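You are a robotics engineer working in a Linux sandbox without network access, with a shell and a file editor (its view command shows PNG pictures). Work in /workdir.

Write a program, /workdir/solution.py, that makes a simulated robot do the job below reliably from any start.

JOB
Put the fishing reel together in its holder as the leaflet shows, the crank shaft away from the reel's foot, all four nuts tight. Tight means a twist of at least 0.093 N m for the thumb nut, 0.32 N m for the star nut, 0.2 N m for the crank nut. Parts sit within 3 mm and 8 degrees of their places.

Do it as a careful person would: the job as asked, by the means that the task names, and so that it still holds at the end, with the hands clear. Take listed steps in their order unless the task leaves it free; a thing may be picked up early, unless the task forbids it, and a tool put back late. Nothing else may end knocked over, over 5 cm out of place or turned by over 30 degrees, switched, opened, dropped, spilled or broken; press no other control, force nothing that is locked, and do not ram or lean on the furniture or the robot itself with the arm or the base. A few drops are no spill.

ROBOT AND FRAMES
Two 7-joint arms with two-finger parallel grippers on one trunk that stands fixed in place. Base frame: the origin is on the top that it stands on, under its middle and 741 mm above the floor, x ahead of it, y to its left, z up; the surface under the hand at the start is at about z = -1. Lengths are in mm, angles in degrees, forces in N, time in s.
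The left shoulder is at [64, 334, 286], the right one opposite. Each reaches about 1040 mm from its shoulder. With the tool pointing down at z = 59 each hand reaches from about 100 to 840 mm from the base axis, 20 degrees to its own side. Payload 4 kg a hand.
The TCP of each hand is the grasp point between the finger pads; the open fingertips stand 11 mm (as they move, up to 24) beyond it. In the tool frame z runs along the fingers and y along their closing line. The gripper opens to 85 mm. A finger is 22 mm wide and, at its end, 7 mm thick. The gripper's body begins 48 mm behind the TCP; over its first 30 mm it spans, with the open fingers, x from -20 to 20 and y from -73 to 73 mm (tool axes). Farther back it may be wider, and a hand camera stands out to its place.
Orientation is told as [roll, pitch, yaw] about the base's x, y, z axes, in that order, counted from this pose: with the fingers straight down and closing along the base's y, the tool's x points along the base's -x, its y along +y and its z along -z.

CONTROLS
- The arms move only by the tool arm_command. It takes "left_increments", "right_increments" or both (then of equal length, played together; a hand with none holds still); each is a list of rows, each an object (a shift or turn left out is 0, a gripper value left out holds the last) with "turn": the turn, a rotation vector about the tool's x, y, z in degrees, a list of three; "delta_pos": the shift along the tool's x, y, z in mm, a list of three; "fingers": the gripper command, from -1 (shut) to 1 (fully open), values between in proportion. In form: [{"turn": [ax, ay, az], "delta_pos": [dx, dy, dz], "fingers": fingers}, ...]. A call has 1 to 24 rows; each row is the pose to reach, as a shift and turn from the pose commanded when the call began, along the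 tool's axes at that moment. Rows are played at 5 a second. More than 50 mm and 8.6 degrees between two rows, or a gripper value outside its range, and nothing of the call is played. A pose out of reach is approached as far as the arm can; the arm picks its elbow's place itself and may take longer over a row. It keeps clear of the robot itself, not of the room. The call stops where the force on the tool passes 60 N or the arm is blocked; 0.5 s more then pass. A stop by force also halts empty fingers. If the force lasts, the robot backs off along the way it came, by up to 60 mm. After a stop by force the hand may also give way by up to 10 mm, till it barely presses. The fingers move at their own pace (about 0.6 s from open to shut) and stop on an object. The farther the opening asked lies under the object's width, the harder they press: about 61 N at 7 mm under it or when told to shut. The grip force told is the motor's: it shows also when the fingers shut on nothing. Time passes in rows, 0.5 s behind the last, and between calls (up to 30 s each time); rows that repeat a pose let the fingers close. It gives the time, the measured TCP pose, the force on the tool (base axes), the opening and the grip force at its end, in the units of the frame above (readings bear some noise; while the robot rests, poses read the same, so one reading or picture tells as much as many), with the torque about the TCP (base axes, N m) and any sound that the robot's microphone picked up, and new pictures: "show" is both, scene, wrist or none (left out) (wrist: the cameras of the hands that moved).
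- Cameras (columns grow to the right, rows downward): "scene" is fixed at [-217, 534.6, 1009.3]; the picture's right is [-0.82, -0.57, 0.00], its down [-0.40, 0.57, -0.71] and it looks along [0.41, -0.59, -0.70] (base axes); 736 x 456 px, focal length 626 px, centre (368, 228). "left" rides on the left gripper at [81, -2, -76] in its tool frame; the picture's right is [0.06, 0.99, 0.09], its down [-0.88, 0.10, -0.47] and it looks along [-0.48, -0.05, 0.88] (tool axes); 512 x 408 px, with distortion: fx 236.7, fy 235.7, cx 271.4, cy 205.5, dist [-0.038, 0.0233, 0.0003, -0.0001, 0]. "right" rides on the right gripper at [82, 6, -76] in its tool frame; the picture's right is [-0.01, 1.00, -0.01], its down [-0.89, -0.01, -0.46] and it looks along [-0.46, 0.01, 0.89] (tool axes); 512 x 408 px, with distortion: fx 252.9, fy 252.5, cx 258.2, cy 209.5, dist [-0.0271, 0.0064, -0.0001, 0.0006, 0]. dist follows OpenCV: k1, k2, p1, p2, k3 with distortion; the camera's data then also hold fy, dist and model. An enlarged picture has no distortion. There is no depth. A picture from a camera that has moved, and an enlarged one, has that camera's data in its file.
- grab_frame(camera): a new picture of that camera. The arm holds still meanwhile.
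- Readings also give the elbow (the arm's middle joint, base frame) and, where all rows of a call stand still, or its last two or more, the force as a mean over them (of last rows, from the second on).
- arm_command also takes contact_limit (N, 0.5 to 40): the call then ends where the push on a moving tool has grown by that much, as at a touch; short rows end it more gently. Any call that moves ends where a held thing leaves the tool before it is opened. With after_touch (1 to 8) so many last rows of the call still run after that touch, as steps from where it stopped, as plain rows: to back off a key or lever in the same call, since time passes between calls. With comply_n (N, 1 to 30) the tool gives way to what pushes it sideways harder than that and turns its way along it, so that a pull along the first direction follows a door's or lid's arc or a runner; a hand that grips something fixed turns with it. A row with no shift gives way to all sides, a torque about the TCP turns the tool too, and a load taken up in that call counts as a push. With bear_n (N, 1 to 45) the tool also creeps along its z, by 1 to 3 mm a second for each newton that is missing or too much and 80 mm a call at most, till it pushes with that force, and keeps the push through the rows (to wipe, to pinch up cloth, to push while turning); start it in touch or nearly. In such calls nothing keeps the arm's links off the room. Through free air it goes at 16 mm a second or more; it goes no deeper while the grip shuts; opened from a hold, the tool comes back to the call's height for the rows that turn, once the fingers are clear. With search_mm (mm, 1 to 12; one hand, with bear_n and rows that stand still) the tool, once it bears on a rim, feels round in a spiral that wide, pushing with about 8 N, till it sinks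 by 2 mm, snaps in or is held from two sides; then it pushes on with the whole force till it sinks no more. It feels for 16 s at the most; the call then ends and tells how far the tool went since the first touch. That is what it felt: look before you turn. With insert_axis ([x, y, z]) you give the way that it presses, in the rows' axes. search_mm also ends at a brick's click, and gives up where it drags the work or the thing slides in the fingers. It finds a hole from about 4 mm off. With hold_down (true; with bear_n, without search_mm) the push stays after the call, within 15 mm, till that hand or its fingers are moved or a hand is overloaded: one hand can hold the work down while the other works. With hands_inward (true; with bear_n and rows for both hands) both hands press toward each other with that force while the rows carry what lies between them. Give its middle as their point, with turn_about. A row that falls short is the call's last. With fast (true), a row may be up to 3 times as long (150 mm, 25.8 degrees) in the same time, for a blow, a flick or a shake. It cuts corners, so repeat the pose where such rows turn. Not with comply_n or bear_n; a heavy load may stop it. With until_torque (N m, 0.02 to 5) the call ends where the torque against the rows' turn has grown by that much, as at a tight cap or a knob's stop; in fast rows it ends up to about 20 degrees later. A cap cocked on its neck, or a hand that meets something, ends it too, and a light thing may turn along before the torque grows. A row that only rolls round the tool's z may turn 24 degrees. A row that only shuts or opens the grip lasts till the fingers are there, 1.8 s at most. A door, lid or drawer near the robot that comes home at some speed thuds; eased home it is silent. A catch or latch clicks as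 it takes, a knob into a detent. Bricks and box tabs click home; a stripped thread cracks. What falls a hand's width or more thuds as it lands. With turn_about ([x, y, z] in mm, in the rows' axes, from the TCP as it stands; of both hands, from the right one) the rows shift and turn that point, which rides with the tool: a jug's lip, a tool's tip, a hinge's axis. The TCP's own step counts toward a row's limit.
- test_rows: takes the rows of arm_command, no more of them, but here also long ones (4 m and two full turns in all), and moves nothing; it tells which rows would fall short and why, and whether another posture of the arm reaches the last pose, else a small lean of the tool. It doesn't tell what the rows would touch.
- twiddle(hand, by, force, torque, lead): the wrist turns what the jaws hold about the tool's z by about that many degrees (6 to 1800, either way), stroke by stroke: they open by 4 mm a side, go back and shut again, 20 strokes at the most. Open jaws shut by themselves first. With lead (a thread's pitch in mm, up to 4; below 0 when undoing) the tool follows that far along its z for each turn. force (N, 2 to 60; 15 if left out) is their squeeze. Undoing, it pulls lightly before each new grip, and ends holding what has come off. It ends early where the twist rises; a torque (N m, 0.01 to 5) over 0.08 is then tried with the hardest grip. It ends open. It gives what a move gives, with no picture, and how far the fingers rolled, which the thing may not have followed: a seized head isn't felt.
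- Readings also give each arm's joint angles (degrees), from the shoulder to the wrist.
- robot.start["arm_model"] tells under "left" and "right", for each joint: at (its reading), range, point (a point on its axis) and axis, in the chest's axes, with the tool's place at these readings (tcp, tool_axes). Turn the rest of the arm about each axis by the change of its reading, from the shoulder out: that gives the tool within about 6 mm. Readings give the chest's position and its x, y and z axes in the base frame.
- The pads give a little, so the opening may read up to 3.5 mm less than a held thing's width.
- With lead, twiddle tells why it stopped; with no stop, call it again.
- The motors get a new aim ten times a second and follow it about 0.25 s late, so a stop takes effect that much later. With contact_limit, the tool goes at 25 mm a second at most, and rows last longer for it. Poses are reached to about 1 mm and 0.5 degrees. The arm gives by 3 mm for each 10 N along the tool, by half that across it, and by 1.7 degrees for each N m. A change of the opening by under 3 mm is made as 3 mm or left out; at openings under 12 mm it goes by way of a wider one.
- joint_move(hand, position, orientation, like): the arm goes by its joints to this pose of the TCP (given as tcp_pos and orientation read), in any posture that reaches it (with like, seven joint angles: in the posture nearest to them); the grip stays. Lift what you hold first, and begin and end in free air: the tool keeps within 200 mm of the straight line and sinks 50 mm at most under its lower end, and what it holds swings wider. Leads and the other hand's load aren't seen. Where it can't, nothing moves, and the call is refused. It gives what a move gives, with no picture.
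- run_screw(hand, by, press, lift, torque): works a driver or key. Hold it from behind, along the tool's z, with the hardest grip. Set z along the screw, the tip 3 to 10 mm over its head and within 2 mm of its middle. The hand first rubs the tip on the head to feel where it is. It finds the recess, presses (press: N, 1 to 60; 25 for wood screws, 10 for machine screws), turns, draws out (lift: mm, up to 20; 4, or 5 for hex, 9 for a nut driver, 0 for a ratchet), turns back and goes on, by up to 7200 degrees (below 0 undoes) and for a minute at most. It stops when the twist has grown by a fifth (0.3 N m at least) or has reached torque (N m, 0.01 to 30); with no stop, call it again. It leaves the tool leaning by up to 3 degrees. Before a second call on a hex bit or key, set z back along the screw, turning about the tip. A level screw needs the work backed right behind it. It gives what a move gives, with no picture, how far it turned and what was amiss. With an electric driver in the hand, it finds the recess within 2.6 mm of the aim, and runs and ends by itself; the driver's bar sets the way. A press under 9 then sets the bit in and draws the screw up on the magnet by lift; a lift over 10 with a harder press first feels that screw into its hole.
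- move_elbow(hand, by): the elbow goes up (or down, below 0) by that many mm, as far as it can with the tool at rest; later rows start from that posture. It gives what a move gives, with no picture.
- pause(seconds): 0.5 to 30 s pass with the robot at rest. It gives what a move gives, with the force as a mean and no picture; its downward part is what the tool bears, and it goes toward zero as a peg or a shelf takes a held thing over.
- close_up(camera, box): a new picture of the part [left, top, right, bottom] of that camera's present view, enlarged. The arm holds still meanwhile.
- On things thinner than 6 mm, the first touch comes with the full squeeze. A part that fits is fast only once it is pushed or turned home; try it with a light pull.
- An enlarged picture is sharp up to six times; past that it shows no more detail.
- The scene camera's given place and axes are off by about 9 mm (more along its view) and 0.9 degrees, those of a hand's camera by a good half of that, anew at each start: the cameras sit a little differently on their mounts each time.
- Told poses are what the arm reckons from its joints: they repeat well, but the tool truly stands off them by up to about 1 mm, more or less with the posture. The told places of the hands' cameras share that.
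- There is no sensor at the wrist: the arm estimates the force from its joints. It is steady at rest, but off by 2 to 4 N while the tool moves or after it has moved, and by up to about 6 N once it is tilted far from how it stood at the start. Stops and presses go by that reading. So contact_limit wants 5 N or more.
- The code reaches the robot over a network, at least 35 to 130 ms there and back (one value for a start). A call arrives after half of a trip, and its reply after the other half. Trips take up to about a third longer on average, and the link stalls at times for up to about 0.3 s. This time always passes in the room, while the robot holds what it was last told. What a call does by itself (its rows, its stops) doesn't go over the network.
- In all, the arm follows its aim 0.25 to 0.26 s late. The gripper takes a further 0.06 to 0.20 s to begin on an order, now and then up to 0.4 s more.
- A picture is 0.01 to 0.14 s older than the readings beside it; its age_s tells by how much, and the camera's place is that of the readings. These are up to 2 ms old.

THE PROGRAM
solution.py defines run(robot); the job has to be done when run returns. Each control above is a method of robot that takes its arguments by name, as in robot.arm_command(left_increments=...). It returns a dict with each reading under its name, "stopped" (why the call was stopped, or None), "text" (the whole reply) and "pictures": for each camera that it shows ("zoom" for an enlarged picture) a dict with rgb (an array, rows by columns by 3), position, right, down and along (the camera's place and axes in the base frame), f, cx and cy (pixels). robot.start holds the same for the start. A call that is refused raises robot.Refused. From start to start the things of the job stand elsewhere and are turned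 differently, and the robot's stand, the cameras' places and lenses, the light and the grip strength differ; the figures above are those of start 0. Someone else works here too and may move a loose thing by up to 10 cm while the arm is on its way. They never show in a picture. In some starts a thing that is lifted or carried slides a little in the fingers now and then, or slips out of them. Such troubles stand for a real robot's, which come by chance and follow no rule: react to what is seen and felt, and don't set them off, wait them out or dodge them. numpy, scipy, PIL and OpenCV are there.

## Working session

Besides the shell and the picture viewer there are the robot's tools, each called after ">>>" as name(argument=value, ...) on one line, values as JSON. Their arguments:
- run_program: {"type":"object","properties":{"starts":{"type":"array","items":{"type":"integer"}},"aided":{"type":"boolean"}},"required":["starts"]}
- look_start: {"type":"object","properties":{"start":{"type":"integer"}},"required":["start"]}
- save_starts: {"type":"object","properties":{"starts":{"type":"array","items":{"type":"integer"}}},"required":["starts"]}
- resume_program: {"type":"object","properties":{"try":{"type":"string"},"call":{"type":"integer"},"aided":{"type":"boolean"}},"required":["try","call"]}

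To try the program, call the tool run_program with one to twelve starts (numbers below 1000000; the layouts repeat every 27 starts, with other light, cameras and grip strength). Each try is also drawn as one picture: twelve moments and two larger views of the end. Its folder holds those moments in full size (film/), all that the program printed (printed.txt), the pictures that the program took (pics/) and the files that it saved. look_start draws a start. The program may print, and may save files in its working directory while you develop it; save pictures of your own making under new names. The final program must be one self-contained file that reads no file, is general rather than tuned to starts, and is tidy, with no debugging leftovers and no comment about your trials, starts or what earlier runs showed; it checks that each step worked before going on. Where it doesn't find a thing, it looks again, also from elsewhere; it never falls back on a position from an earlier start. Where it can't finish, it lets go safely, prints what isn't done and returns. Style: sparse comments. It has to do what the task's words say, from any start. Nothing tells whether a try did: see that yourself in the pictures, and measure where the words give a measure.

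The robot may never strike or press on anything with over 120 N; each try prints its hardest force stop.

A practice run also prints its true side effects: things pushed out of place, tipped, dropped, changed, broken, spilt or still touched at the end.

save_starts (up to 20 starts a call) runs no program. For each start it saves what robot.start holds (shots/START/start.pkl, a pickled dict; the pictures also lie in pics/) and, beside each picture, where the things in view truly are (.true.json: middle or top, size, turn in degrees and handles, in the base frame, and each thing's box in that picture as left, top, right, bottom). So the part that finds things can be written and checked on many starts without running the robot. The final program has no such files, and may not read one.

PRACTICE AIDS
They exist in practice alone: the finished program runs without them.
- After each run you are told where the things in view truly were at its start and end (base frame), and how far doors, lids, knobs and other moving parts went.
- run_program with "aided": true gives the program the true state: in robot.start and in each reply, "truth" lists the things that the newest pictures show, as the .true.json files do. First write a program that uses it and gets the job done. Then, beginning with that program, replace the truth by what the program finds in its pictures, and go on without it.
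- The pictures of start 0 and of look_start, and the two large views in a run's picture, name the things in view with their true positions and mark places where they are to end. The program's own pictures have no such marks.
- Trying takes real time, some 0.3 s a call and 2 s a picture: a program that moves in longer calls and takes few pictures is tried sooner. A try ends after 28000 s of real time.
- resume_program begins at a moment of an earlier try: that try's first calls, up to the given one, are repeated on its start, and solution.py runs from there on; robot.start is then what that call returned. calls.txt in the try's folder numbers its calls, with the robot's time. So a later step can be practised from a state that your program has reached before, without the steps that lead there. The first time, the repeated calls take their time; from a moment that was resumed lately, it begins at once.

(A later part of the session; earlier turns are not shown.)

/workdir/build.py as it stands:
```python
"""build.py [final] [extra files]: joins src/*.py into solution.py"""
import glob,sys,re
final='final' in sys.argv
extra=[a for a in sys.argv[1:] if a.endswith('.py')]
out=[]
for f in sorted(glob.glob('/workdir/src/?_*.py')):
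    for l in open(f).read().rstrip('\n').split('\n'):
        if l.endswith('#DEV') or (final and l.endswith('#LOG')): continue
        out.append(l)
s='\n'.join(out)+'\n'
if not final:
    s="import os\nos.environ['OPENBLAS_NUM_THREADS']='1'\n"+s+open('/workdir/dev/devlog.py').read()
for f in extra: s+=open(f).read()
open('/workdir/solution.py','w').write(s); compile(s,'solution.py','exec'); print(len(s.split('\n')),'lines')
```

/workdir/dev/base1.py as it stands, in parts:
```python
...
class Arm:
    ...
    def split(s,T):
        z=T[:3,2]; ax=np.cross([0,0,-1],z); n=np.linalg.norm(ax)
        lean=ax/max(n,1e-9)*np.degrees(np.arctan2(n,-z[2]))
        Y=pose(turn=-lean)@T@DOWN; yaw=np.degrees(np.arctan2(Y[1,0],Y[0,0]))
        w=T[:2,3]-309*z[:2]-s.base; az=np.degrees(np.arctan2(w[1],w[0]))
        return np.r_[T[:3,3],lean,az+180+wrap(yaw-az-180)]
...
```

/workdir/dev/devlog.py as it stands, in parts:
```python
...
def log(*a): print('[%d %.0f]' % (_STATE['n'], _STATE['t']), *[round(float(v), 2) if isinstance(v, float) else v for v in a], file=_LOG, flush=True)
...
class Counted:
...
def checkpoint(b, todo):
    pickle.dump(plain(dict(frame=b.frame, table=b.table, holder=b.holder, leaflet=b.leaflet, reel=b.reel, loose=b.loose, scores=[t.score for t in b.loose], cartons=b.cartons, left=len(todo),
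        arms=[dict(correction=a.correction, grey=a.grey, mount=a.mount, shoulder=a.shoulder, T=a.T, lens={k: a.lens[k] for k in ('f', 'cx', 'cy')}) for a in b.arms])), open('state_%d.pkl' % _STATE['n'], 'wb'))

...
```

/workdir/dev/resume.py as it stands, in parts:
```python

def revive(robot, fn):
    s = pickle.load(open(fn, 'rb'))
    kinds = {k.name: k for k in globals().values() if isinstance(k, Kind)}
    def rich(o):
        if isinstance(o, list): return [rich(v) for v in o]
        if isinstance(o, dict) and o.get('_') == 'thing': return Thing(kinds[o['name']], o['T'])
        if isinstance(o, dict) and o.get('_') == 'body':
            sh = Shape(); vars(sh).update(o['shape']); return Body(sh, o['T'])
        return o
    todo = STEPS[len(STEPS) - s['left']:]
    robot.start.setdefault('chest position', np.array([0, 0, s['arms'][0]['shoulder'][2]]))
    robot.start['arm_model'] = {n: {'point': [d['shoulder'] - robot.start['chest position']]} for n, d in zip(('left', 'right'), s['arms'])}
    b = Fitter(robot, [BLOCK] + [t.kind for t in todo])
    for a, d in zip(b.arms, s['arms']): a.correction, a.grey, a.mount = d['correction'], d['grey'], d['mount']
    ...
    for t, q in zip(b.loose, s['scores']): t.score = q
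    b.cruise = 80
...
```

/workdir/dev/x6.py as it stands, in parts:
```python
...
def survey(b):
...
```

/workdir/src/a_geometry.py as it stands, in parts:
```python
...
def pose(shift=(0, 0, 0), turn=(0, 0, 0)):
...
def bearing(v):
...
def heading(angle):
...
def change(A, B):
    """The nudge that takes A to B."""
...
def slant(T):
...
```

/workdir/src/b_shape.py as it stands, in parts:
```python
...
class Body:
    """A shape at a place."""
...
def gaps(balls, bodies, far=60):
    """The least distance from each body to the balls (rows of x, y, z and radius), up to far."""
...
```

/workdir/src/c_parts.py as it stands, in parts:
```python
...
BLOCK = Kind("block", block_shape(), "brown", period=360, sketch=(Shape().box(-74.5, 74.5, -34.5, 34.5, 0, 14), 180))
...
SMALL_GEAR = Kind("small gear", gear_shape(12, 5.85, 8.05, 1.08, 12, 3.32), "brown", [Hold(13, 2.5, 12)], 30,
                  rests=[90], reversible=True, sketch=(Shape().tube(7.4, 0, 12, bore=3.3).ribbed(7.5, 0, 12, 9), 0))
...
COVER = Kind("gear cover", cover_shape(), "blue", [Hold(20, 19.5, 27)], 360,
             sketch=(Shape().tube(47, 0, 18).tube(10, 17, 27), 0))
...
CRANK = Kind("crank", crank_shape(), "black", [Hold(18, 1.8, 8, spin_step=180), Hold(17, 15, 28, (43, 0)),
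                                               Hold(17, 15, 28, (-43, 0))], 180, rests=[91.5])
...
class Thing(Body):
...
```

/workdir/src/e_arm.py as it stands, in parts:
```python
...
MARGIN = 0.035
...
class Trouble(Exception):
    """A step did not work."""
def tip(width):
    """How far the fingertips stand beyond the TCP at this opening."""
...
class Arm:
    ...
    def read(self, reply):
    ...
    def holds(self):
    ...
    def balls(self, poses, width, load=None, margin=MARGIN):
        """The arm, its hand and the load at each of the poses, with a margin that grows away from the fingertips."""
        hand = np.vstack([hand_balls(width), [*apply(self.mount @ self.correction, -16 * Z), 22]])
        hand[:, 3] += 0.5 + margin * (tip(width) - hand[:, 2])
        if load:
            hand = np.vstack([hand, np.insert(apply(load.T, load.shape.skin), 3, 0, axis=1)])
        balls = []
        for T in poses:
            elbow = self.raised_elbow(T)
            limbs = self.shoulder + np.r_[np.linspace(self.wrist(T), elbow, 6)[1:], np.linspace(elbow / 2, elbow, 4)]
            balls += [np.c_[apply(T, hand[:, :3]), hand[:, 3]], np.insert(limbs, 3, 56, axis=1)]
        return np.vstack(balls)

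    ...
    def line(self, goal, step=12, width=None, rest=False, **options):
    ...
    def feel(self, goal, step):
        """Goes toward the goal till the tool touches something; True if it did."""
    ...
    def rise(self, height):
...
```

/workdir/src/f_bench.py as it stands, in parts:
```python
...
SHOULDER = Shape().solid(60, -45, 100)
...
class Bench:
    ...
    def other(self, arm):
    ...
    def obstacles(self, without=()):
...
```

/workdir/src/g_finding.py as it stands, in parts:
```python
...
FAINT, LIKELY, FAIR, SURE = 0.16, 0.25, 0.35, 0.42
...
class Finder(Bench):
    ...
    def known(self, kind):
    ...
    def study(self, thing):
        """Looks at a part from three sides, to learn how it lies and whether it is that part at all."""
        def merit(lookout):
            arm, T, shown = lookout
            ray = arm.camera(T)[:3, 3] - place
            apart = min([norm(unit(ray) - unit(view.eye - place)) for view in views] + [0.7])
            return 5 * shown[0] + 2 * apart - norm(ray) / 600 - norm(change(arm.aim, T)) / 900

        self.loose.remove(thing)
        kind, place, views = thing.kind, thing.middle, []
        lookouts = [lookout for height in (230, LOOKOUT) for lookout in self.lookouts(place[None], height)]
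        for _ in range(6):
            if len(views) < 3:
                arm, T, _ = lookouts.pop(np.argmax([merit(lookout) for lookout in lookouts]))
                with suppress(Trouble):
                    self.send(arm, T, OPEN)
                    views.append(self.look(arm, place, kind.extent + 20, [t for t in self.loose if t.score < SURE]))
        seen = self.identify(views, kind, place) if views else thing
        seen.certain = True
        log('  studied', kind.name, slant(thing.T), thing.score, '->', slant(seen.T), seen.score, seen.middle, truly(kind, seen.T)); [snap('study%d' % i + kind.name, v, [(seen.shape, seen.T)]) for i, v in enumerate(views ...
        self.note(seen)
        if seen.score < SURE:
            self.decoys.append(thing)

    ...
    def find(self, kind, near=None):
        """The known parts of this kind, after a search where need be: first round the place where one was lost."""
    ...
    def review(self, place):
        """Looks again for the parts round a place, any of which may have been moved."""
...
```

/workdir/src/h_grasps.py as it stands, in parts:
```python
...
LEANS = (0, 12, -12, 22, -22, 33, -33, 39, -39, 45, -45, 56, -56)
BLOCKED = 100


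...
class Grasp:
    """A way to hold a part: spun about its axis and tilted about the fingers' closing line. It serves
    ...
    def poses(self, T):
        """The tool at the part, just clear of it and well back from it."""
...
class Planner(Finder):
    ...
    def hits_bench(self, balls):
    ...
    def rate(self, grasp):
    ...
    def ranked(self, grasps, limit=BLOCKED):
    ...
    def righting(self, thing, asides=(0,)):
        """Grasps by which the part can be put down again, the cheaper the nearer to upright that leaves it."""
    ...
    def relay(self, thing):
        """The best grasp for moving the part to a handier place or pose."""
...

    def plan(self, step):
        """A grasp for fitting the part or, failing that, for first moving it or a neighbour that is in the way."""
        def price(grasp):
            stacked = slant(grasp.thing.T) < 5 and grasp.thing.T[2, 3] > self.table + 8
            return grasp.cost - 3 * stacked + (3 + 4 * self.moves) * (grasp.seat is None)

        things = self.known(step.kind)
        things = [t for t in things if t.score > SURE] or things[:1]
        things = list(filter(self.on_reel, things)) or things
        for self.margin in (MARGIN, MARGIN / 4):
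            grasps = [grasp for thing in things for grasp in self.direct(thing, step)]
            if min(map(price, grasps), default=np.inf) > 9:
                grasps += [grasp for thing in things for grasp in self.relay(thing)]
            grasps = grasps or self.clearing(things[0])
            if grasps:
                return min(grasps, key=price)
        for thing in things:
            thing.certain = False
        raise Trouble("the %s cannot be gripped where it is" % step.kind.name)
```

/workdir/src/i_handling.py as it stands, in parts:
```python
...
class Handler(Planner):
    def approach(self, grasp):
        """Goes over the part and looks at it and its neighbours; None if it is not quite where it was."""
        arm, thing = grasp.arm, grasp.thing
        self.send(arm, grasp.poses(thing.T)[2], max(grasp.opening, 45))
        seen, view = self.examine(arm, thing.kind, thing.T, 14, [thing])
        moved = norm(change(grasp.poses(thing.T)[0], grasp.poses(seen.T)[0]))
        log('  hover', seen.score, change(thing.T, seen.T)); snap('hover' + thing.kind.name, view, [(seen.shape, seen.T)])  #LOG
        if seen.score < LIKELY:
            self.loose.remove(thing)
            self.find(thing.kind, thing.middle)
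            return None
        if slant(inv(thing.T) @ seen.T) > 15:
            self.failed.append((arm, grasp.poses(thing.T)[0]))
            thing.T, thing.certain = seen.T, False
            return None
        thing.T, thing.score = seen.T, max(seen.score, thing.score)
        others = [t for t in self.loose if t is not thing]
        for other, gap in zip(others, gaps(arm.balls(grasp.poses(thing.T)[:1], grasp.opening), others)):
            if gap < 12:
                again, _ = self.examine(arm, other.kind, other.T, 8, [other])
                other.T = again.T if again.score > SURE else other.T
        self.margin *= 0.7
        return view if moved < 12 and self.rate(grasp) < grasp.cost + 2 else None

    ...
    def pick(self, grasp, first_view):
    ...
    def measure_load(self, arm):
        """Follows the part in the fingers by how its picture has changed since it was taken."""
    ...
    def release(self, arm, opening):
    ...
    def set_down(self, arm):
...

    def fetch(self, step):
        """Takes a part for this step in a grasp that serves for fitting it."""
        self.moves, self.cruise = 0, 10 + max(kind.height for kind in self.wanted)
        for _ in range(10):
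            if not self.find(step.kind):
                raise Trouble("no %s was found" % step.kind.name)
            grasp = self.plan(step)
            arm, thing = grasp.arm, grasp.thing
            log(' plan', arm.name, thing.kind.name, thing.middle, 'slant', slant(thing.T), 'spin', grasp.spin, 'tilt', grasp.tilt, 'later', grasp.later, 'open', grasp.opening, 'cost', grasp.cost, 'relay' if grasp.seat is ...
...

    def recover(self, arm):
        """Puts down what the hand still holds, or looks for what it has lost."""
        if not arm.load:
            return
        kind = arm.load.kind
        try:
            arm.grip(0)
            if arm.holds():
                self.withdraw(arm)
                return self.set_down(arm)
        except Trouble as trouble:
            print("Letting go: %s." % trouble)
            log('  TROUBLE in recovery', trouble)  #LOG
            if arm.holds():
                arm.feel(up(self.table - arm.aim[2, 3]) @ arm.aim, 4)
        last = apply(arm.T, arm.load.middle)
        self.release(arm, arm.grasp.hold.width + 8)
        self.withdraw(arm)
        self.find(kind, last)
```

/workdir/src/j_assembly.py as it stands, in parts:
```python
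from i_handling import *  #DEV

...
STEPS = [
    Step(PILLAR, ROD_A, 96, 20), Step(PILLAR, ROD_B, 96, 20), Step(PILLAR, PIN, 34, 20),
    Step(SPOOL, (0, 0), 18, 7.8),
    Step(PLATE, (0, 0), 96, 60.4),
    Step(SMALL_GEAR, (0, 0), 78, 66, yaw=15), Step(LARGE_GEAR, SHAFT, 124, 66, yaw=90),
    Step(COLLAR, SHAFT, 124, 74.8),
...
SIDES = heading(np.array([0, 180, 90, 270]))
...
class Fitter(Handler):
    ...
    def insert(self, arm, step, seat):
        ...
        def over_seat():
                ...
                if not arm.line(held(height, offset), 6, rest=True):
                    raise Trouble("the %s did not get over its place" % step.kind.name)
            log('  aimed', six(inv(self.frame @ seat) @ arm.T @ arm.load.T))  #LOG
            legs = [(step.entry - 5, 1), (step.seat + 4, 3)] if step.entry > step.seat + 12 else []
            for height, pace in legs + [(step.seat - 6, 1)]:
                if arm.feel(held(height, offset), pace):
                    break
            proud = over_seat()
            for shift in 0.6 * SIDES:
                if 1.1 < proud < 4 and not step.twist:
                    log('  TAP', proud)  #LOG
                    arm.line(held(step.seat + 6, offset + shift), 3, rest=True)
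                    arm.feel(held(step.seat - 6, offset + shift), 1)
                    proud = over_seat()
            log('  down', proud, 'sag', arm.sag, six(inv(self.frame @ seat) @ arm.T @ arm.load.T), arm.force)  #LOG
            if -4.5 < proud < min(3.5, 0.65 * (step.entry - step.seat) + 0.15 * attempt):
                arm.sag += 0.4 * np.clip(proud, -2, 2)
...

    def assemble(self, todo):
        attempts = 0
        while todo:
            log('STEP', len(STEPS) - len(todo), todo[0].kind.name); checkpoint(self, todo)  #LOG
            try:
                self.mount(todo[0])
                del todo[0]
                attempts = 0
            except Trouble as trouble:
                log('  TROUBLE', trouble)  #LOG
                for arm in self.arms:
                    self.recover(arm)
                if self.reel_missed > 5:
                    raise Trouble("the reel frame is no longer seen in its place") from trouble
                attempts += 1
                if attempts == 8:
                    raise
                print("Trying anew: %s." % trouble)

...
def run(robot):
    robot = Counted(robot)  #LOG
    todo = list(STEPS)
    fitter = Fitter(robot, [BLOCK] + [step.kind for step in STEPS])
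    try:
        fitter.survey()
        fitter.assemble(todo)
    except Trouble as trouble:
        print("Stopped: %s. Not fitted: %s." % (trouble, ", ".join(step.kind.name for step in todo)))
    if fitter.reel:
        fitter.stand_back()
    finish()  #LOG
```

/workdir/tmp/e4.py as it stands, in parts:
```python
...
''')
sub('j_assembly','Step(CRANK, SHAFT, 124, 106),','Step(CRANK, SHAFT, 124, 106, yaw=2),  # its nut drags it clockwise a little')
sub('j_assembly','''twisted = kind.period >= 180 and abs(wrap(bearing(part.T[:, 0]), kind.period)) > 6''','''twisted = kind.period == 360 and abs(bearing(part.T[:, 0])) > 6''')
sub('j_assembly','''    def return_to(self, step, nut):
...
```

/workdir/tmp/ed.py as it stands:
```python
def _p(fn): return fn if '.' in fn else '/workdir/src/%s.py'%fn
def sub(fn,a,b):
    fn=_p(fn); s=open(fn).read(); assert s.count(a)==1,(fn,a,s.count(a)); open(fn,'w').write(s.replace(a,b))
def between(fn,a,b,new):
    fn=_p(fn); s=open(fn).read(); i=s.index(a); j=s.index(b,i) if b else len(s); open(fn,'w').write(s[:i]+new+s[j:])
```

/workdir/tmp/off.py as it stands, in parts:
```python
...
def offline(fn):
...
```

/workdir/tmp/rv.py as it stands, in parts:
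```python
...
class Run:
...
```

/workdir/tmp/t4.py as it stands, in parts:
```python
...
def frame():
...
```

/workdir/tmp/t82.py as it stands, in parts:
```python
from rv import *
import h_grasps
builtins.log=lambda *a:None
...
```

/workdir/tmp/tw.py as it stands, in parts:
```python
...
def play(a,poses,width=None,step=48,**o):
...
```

>>> resume_program(try="036_start192", call=596, aided=true)

```text
start 192: the program ran to its end; ended at 868 s after 50 calls; force stops 0; side effects: fr cover is still touched; picture: runs/037_start192/film.png
truly, at the start (base frame, mm): spacer pillar middle [432.0, 293.0, 16.0], turned -55.0 degrees; spacer pillar middle [570.0, -33.0, 16.0], turned 174.0 degrees; spacer pillar middle [514.0, -125.0, 16.0], turned 147.0 degrees; line spool middle [208.0, 127.0, 31.0], turned -41.0 degrees; bridge plate middle [117.0, -33.0, 28.0], turned 16.0 degrees; small gear middle [479.0, -344.0, 2.0], turned 158.0 degrees; large gear middle [370.0, 285.0, 1.0], turned -70.0 degrees; drag collar middle [454.0, -190.0, 6.0], turned -138.0 degrees; gear cover middle [380.0, -342.0, 10.0], turned -132.0 degrees; double crank middle [527.0, -253.0, 12.0], turned -77.0 degrees; thumb nut middle [496.0, -75.0, 3.0], turned -128.0 degrees; thumb nut middle [551.0, -119.0, 3.0], turned 46.0 degrees; star nut middle [515.0, 68.0, 2.0], turned -5.0 degrees; crank nut middle [285.0, -266.0, 5.0], turned 76.0 degrees; reel frame middle [372.0, -44.0, 60.0], turned -89.0 degrees; spool block middle [437.0, 206.0, 9.0], turned -147.0 degrees
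truly, at the end (base frame, mm): spacer pillar middle [330.0, -44.0, 52.0], turned -99.0 degrees; spacer pillar middle [368.0, -4.0, 52.0], turned 176.0 degrees; line spool middle [369.0, -43.0, 55.0], turned -26.0 degrees; bridge plate middle [369.0, -43.0, 104.0], turned -89.0 degrees; drag collar middle [345.0, -44.0, 97.0], turned -152.0 degrees; gear cover middle [368.0, -43.0, 92.0], turned -89.0 degrees; double crank middle [527.0, -253.0, 12.0], turned -77.0 degrees; thumb nut middle [496.0, -75.0, 3.0], turned -128.0 degrees; thumb nut middle [551.0, -119.0, 3.0], turned 46.0 degrees; star nut middle [515.0, 68.0, 2.0], turned -5.0 degrees; crank nut middle [285.0, -266.0, 5.0], turned 76.0 degrees; reel frame middle [373.0, -43.0, 60.0], turned -89.0 degrees; spool block middle [437.0, 206.0, 9.0], turned -147.0 degrees; leaflet middle [705.0, -66.0, 129.0], turned -87.0 degrees
0.6 0 [ 0.3  -0.21  3.4 ] [ 0.5   0.09 -2.2 ] [-0.5  1.4 -0.5]
0.6 180 [-0.11 -0.3   3.6 ] [-0.41 -0.29 -0.  ] [ 1.2 -0.4 -1.1]
0.6 90 [0.  0.2 2.8] [0.21 0.3  0.3 ] [ 0.  -0.7 -0.8]
0.6 270 [-0.11 -0.4   3.1 ] [-0.21 -0.4  -0.4 ] [ 0.4 -0.3  1.6]
0.6 45 [ 0.3  -0.11  4.4 ] [ 0.21  0.3  -0.2 ] [ 0.1  0.5 -1.2]
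0.6 225 [-0.1  0.   3.9] [-0.2  0.  -0.3] [ 0.   0.  -0.1]
0.6 135 [-0.2 -0.1  4.1] [ 0.1 -0.1  0.4] [-1.8  1.   0.2]
0.6 315 [-0.1 -0.1  3.6] [-0.2 -0.1 -0.3] [-0.1  0.8  2. ]
1.2 0 [ 1.7  -0.03  4.  ] [ 0.6  -0.11 -2.2 ] [ 0.5  1.5 -1.5]
1.2 180 [-0.1 -0.2  4.1] [-0.31 -0.69  0.3 ] [-1.1 -0.7 -1. ]
1.2 90 [0.  0.2 2.7] [ 0.11  0.4  -0.3 ] [-3.  -2.1 -0.2]
1.2 270 [0.11 0.4  3.8 ] [0.2 0.1 0.1] [-0.5 -0.2 -0.7]
1.2 45 [0.21 0.5  3.  ] [ 0.3   0.19 -0.3 ] [ 0.4  0.5 -1.1]
1.2 225 [-0.4  -0.09  4.3 ] [-0.51 -0.29  0.3 ] [-0.1 -0.1  0. ]
1.2 135 [-0.1  0.   2.8] [-0.2 -0.1 -0. ] [-3.  -2.1  0.2]
1.2 315 [-0.01 -0.3   4.  ] [-0.1 -0.2 -0.5] [ 0.4  1.2 -1.2]
2 0 [1.71 0.37 3.9 ] [ 1.9   0.27 -0.3 ] [ 0.4 -0.3 -0.5]
2 180 [-0.21 -0.6   3.9 ] [-0.21 -0.6  -0.2 ] [-1.9 -0.8  1. ]
2 90 [-0.19  0.5   2.9 ] [ 0.31  0.29 -0.2 ] [-1.4 -1.  -0.1]
2 270 [-0.61 -0.49  3.3 ] [-0.5   0.01 -0.4 ] [-1.9 -1.4  0.8]
2 45 [0.  0.1 2.8] [ 0.01  0.4  -0.5 ] [-3.7 -1.1  2.3]
2 225 [-0.2 -0.2  3.5] [-0.1  0.1 -0.5] [-2.1 -1.1  0.4]
2 135 [-1.    0.32  3.2 ] [-0.1  0.  -0.1] [-1.2  0.3 -0.8]
2 315 [ 1.38 -1.22  3.6 ] [ 0.79 -0.81 -2.5 ] [-0.1  1.1  1. ]
```

```bash
cd /workdir && cat > dev/x7.py <<'E'

def run(robot):
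    robot = Counted(robot)
    b, todo = revive(robot, '/workdir/runs/036_start192/state_530.pkl')
    arm = min(b.arms, key=lambda a: a.width)
    base = arm.aim
    def at(): return ((inv(b.frame) @ arm.T) - inv(b.frame) @ base)[:3, 3].round(1)
    def catch(a):
        s = b.frame[:3, :3] @ (1.5 * heading(a) + (0.6, -0.3, 0))
        arm.line(pose(s + 4 * Z) @ base, 3, rest=True)
        arm.feel(pose(s - 8 * Z) @ base, 1)
        return at()[2] > -1.3
    for method in ('s2', 's3', 'pass'):
        for a in (180, 90, 270, 0, 135):
            if not catch(a): print(method, a, 'not caught'); continue
            t0, p0 = _STATE['t'], at()
            if method == 'pass':
                for k, d in enumerate(range(0, 180, 45)):
                    arm.play([pose(r * heading(d) - 2.5 * Z) @ base for r in (2.5, 2.5, -2.5, -2.5, 0, 0, 0)], step=1.3)
                    if at()[2] < -1.3: break
                text = k
            else:
                r = arm.read(robot.arm_command(**{arm.name + '_increments': 2 * [{}]}, bear_n=8, search_mm=int(method[1]))); arm.aim = arm.T
                text = [l for l in r['text'].split('\n') if not l.startswith(('t:', 'left_', 'right_', 'chest'))]
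            print(method, a, p0, at(), arm.force, round(_STATE['t'] - t0, 1), str(text)[:130])
E
python3 build.py dev/resume.py dev/x7.py
```

```text
2367 lines
```

>>> resume_program(try="036_start192", call=596, aided=true)

```text
start 192: the program ran to its end; ended at 944 s after 39 calls; force stops 0; side effects: fr cover is still touched; picture: runs/038_start192/film.png
truly, at the start (base frame, mm): spacer pillar middle [432.0, 293.0, 16.0], turned -55.0 degrees; spacer pillar middle [570.0, -33.0, 16.0], turned 174.0 degrees; spacer pillar middle [514.0, -125.0, 16.0], turned 147.0 degrees; line spool middle [208.0, 127.0, 31.0], turned -41.0 degrees; bridge plate middle [117.0, -33.0, 28.0], turned 16.0 degrees; small gear middle [479.0, -344.0, 2.0], turned 158.0 degrees; large gear middle [370.0, 285.0, 1.0], turned -70.0 degrees; drag collar middle [454.0, -190.0, 6.0], turned -138.0 degrees; gear cover middle [380.0, -342.0, 10.0], turned -132.0 degrees; double crank middle [527.0, -253.0, 12.0], turned -77.0 degrees; thumb nut middle [496.0, -75.0, 3.0], turned -128.0 degrees; thumb nut middle [551.0, -119.0, 3.0], turned 46.0 degrees; star nut middle [515.0, 68.0, 2.0], turned -5.0 degrees; crank nut middle [285.0, -266.0, 5.0], turned 76.0 degrees; reel frame middle [372.0, -44.0, 60.0], turned -89.0 degrees; spool block middle [437.0, 206.0, 9.0], turned -147.0 degrees
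truly, at the end (base frame, mm): spacer pillar middle [330.0, -44.0, 52.0], turned -98.0 degrees; spacer pillar middle [368.0, -4.0, 52.0], turned 176.0 degrees; line spool middle [369.0, -43.0, 55.0], turned -27.0 degrees; bridge plate middle [369.0, -44.0, 104.0], turned -89.0 degrees; drag collar middle [345.0, -44.0, 97.0], turned -150.0 degrees; gear cover middle [370.0, -43.0, 92.0], turned -89.0 degrees; double crank middle [527.0, -253.0, 12.0], turned -77.0 degrees; thumb nut middle [496.0, -75.0, 3.0], turned -128.0 degrees; thumb nut middle [551.0, -119.0, 3.0], turned 46.0 degrees; star nut middle [515.0, 68.0, 2.0], turned -5.0 degrees; crank nut middle [285.0, -266.0, 5.0], turned 76.0 degrees; reel frame middle [374.0, -44.0, 60.0], turned -89.0 degrees; spool block middle [437.0, 206.0, 9.0], turned -147.0 degrees; leaflet middle [705.0, -66.0, 129.0], turned -87.0 degrees
s2 180 [-0.2  0.   0.2] [ 1.6  0.1 -2.3] [-1.5  1.2  7.2] 17.2 ["right joints allow a turn about the tool's z of: [190.0, -280.0]", 'the right tool went since the first touch: [0.4, -1.8, -2.1]
s2 90 [ 1.5  0.3 -0.6] [ 1.8  0.1 -2.5] [-1.7  2.1  7.7] 17.3 ["right joints allow a turn about the tool's z of: [200.0, -280.0]", 'the right tool went since the first touch: [-0.3, -0.8, -1.6
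s2 270 not caught
s2 0 [ 1.4 -0.1 -0.4] [ 2.4 -1.3 -2.7] [-0.5  2.5  8. ] 17.2 ["right joints allow a turn about the tool's z of: [190.0, -280.0]", 'the right tool went since the first touch: [-1.0, -1.4, -2.2
s2 135 [ 1.5 -0.4 -1. ] [ 2.4 -1.4 -3. ] [-0.9  0.5  6.6] 17.2 ["right joints allow a turn about the tool's z of: [190.0, -280.0]", 'the right tool went since the first touch: [-1.3, -1.6, -1.6
s3 180 [-0.  -0.7 -0.4] [ 0.6 -3.3 -3.3] [ 1.6 -1.2  8.3] 17.2 ["right joints allow a turn about the tool's z of: [190.0, -280.0]", 'the right tool went since the first touch: [-2.7, -0.4, -2.2
s3 90 [ 0.3 -0.1 -1.1] [ 2.1 -1.4 -3.5] [1.3 0.6 6. ] 17.2 ["right joints allow a turn about the tool's z of: [200.0, -280.0]", 'the right tool went since the first touch: [-1.3, -2.3, -2.3
s3 270 not caught
s3 0 not caught
s3 135 not caught
pass 180 [-0.4 -0.3 -1. ] [-0.8 -1.4 -3.4] [-2.9 -2.8  0.2] 3.2 0
pass 90 not caught
pass 270 not caught
pass 0 not caught
pass 135 not caught
```

```bash
cd /workdir/tmp && python3 - <<'E'
from ed import *
between('j_assembly','''            for shift in 0.6 * SIDES:''','''            log('  down\'''','''            for _ in range(2):
                if step.kind is COVER and 1.1 < proud < 4:
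                    log('  TAP', proud)  #LOG
                    arm.work_in()
                    proud = over_seat()
''')
sub('j_assembly','''SIDES = heading(np.array([0, 180, 90, 270]))
OFFSETS = [0 * Z, 0 * Z, *1.1 * SIDES, *2''','''OFFSETS = [0 * Z, 0 * Z, *1.1 * heading(np.array([0, 180, 90, 270])), *2''')
sub('e_arm','''    def grip(self, width):''','''    def work_in(self):
        """Feels round with a light push, so that the load sinks home, and eases off again."""
        self.play(2 * [self.aim], bear_n=8, search_mm=2)
        self.rise(2)
        self.aim = self.T

    def grip(self, width):''')
E
cat > t87.py <<'E'
from rv import *
builtins.log=lambda *a:None
R=Run('036_start196')
for f in R.states[0],R.states[5]:
    b=offline(f); t=b.known(SMALL_GEAR)[0]; ob=b.obstacles([t])
    for a in b.arms:
      res=[]; ob2=ob+[Body(SHOULDER,pose(b.other(a).shoulder))]
      for yaw,tilt,aside in product(range(0,360,6),range(-48,49,4),(-4,-2,0,2,4)):
        g=Grasp(a,t,SMALL_GEAR.holds[0],yaw-round(bearing(t.T[:,0])),0,None,tilt,0,aside)
        if g.tool is None: continue
        P=g.poses(t.T); s=max(map(a.strain,P))
        if s>1.0: continue
        B=a.balls(P[:1],20,margin=0)
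        if b.hits_bench(B) or gaps(B,[b.holder]+b.trunk).min()<-2: continue
        cl=gaps(a.balls(P,20,margin=0),ob2)
        res.append((round(float(cl.min()),1),yaw,tilt,aside,round(float(s),2),[(getattr(getattr(o,'kind',0),'name','body'),round(c,1)) for o,c in zip(ob2,cl.tolist()) if c<8]))
      print(b.todo[0].kind.name,a.name,sum(r[0]>.3 for r in res))
      for r in sorted(res,reverse=True)[:4]: print('   ',*r)
E
time python3 t87.py
```

```text
pillar left 19
    2.8 174 -20 4 0.9 [('body', 3.6), ('holder', 2.8), ('reel frame', 7.2)]
    2.5 174 -24 4 0.94 [('holder', 2.5)]
    2.0 174 -20 2 0.9 [('body', 4.4), ('holder', 2.0), ('reel frame', 7.6)]
    1.6 174 -28 4 0.98 [('holder', 1.6)]
pillar right 0
    0.2 174 -32 0 1.0 [('holder', 0.2), ('reel frame', 3.2)]
    -0.4 168 -36 4 0.94 [('body', 7.2), ('holder', 0.2), ('reel frame', -0.4)]
    -0.6 180 -32 2 1.0 [('holder', 0.2), ('reel frame', -0.6)]
    -1.3 180 -32 0 0.99 [('holder', -0.5), ('reel frame', -1.3)]
small gear left 3
    1.1 174 -20 2 0.9 [('body', 4.4), ('holder', 2.0), ('reel frame', 8.0), ('bridge plate', 1.1)]
    0.9 174 -20 4 0.9 [('body', 3.6), ('holder', 2.8), ('reel frame', 7.5), ('pillar', 7.8), ('bridge plate', 0.9)]
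    0.7 174 -20 0 0.9 [('body', 6.8), ('holder', 1.0), ('pillar', 7.7), ('bridge plate', 0.7)]
    -0.4 174 -16 0 0.86 [('body', -0.4), ('holder', 1.1), ('reel frame', 6.4), ('bridge plate', 4.2)]
small gear right 0
    -9.1 186 -32 2 1.0 [('holder', -0.3), ('reel frame', -8.5), ('pillar', 1.1), ('pillar', 0.7), ('spool', 7.9), ('bridge plate', -9.1)]
    -9.3 186 -32 0 0.99 [('holder', -1.9), ('reel frame', -9.3), ('pillar', 2.6), ('pillar', -0.7), ('bridge plate', -8.3)]
    -10.1 180 -32 2 1.0 [('holder', 0.2), ('reel frame', -0.2), ('pillar', 7.8), ('pillar', -2.6), ('bridge plate', -10.1)]
    -10.2 186 -36 4 0.93 [('holder', -1.3), ('reel frame', -10.2), ('pillar', 1.0), ('pillar', -2.6), ('spool', 7.6), ('bridge plate', -8.2)]
real	0m16.510s
user	0m15.101s
sys	0m0.698s
```

```bash
cd /workdir/tmp && python3 - <<'E'
from ed import *
sub('e_arm','hand[:, 3] += 0.5 + margin * (tip(width) - hand[:, 2])','hand[:, 3] += margin * (14 + tip(width) - hand[:, 2])')
sub('i_handling','self.margin *= 0.7','self.margin -= 0.01')
sub('h_grasps','BLOCKED = 100\n','MARGINS = (MARGIN, MARGIN / 3, 0)\nBLOCKED = 100\n')
sub('h_grasps','for self.margin in (MARGIN, MARGIN / 4):','for self.margin in MARGINS:')
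sub('h_grasps','''    def plan(self, step):''','''    def freeing(self, coming):
        """A grasp for moving a part that the reel will hem in once the coming parts are on it, or else None."""
        near = [t for t in self.loose if t.kind.holds and t.certain and norm(t.middle - self.frame[:3, 3]) < 150]
        reel, loose = self.reel, self.loose
        self.reel, self.loose, self.margin = reel + coming, self.known(BLOCK), MARGIN
        hemmed = [thing for thing in near if not self.ranked(self.righting(thing, (0, 1, -1)), 30)]
        self.reel, self.loose = reel, loose
        for thing, self.margin in product(hemmed, MARGINS):
            for grasp in self.relay(thing):
                return grasp
        return None

    def plan(self, step):''')
between('i_handling','''    def fetch(self, step):''','''    def recover(self, arm):''','''    def take(self, grasp):
        """Picks the part up; False if that has to be planned anew."""
        arm, thing = grasp.arm, grasp.thing
        log(' plan', arm.name, thing.kind.name, thing.middle, 'slant', slant(thing.T), 'spin', grasp.spin, 'tilt', grasp.tilt, 'later', grasp.later, 'open', grasp.opening, 'cost', grasp.cost, 'relay' if grasp.seat is None else '')  #LOG
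        try:
            view = self.approach(grasp)
            if not view:
                return False
            self.pick(grasp, view)
        except Trouble as trouble:
            print("Trying anew: %s." % trouble)
            log('  TROUBLE', trouble)  #LOG
            at, _, back = grasp.poses(thing.T)
            self.failed.append((arm, at))
            if norm(change(arm.T, at)[:3]) < 100:
                self.release(arm, grasp.opening)
                arm.line(back, rest=True)
            self.review(thing.middle)
            return False
        if not arm.rise(22):
            raise Trouble("the %s did not come up" % thing.kind.name)
        self.measure_load(arm)
        return True

    def fetch(self, step):
        """Takes a part for this step in a grasp that serves for fitting it."""
        self.moves, self.cruise = 0, 10 + max(kind.height for kind in self.wanted)
        for _ in range(10):
            if not self.find(step.kind):
                raise Trouble("no %s was found" % step.kind.name)
            grasp = self.plan(step)
            if self.take(grasp):
                if grasp.seat is not None:
                    return grasp.arm
                self.set_down(grasp.arm)
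                self.moves += 1
        raise Trouble("the %s could not be picked up" % step.kind.name)

''')
sub('j_assembly','''    def assemble(self, todo):''','''    def make_room(self):
        coming = [Thing(step.kind, pose((*step.at, step.home))) for step in STEPS if step.kind is not CRANK]
        for _ in range(5):
            grasp = self.freeing(coming)
            if not grasp:
                return
            try:
                if self.take(grasp):
                    self.set_down(grasp.arm)
            except Trouble as trouble:
                print("Trying anew: %s." % trouble)
                log('  TROUBLE', trouble)  #LOG
                self.recover(grasp.arm)

    def assemble(self, todo):''')
sub('j_assembly','''        fitter.survey()
''','''        fitter.survey()
        log('STEP -1 room'); checkpoint(fitter, todo)  #LOG
        fitter.make_room()
''')
E
cat > t88.py <<'E'
from rv import *
builtins.log=lambda *a:None
seen={}
for d in sorted(glob.glob('/workdir/runs/0[23][0-9]_start*')):
    n=int(d.split('start')[1]); S=sorted(glob.glob(d+'/state_*.pkl'),key=lambda f:int(f.split('_')[-1][:-4]))
    if len(S)>4 and d.split('/')[-1]>'027': seen.setdefault(n%27,[]).append(S[0])
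for n in sorted(seen):
  for f in seen[n][-(5 if n in(7,4) else 1):]:
    b=offline(f); t0=time.time()
    for t in b.loose: t.certain=t.score>SURE
    g=b.freeing([Thing(step.kind, pose((*step.at, step.home))) for step in STEPS if step.kind is not CRANK])
    if g or time.time()-t0>8: print(n,f.split('/')[-2],g and (g.thing.kind.name,g.thing.middle,g.arm.name,np.round([g.tilt,g.aside,g.cost,b.margin],2)),round(time.time()-t0))
print(len(seen))
E
time python3 t88.py
```

```text
0 036_start189 None 30
1 036_start190 None 15
2 036_start191 None 12
4 030_start139 None 9
4 033_start166 None 9
4 036_start193 None 9
5 036_start194 None 25
7 027_start88 None 16
7 033_start169 ('small gear', array([ 147.42, -320.81,   -3.84]), 'left', array([-21.68,   1.42,  30.59,   0.01])) 20
7 036_start196 ('small gear', array([ 145.88, -322.01,   -3.65]), 'left', array([-21.72,   0.12,  24.72,   0.01])) 22
8 036_start197 None 12
9 036_start198 None 11
10 031_start91 None 9
11 033_start173 None 21
12 032_start120 None 13
13 032_start121 None 10
14 031_start95 None 13
15 033_start177 None 11
16 031_start97 None 16
17 032_start125 None 11
19 031_start100 None 13
20 032_start128 None 21
22 031_start103 None 27
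23 033_start185 None 20
24 031_start105 None 14
26 033_start188 None 42
27
real	7m36.823s
user	7m23.204s
sys	0m7.074s
```

```bash
cd /workdir/tmp && python3 - <<'E'
from ed import *
sub('h_grasps','if not self.ranked(self.righting(thing, (0, 1, -1)), 30)]','if all(self.rate(grasp) > 30 for grasp in self.righting(thing, (0, 1, -1)))]')
sub('h_grasps','if t.kind.holds and t.certain and norm','if t.kind.holds and norm')
sub('j_assembly','''                if self.take(grasp):
                    self.set_down(grasp.arm)
            except''','''                if not grasp.thing.certain:
                    self.study(grasp.thing)
                elif self.take(grasp):
                    self.set_down(grasp.arm)
            except''')
sub('j_assembly','''        for _ in range(5):
            grasp = self.freeing''','''        for _ in range(6):
            grasp = self.freeing''')
E
time python3 t88.py; W=200 N=30 python3 lg.py 036_start189 574 610 "plan|TROUBLE|tight route|gripped|  > (?!.*TOUCH)(?!.*torque)"
```

```text
0 036_start189 None 8
7 033_start169 ('small gear', array([ 147.42, -320.81,   -3.84]), 'left', array([-21.68,   1.42,  30.59,   0.01])) 9
7 036_start196 ('small gear', array([ 145.88, -322.01,   -3.65]), 'left', array([-21.72,   0.12,  24.72,   0.01])) 9
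22 031_start103 None 10
26 033_start188 None 12
27
[574 695] plan left gear cover [198 -418 11] slant 0.18 spin 90 tilt 12 later 0 open 34 cost 8.2 relay 
[595 732] gripped 20 0.63 [-0.16 -0.16 0.07 -0.08 0.14 -0.06] bias [-0.06 0 0.13 0.01 -0.02 -0] at [-8.41 -0.39 21] 
[597 733] tight route left 1 [-78 706 66 -4.33 -10 0 -20] [-73 492 69 -11 3.45 0 -106] 
[597 733] TROUBLE no free way for the left arm 
[605 751] > heard: thud | stopped (left hand): the held thing left the tool 
[605 751] TROUBLE in recovery the left arm was held up on its way 
real	1m33.489s
user	1m24.872s
sys	0m6.536s
```

```bash
cd /workdir && python3 build.py && python3 tmp/lint.py | grep -v "undefined top"; cp -r src old/src_039
```

```text
2363 lines
unused __getattr__
```

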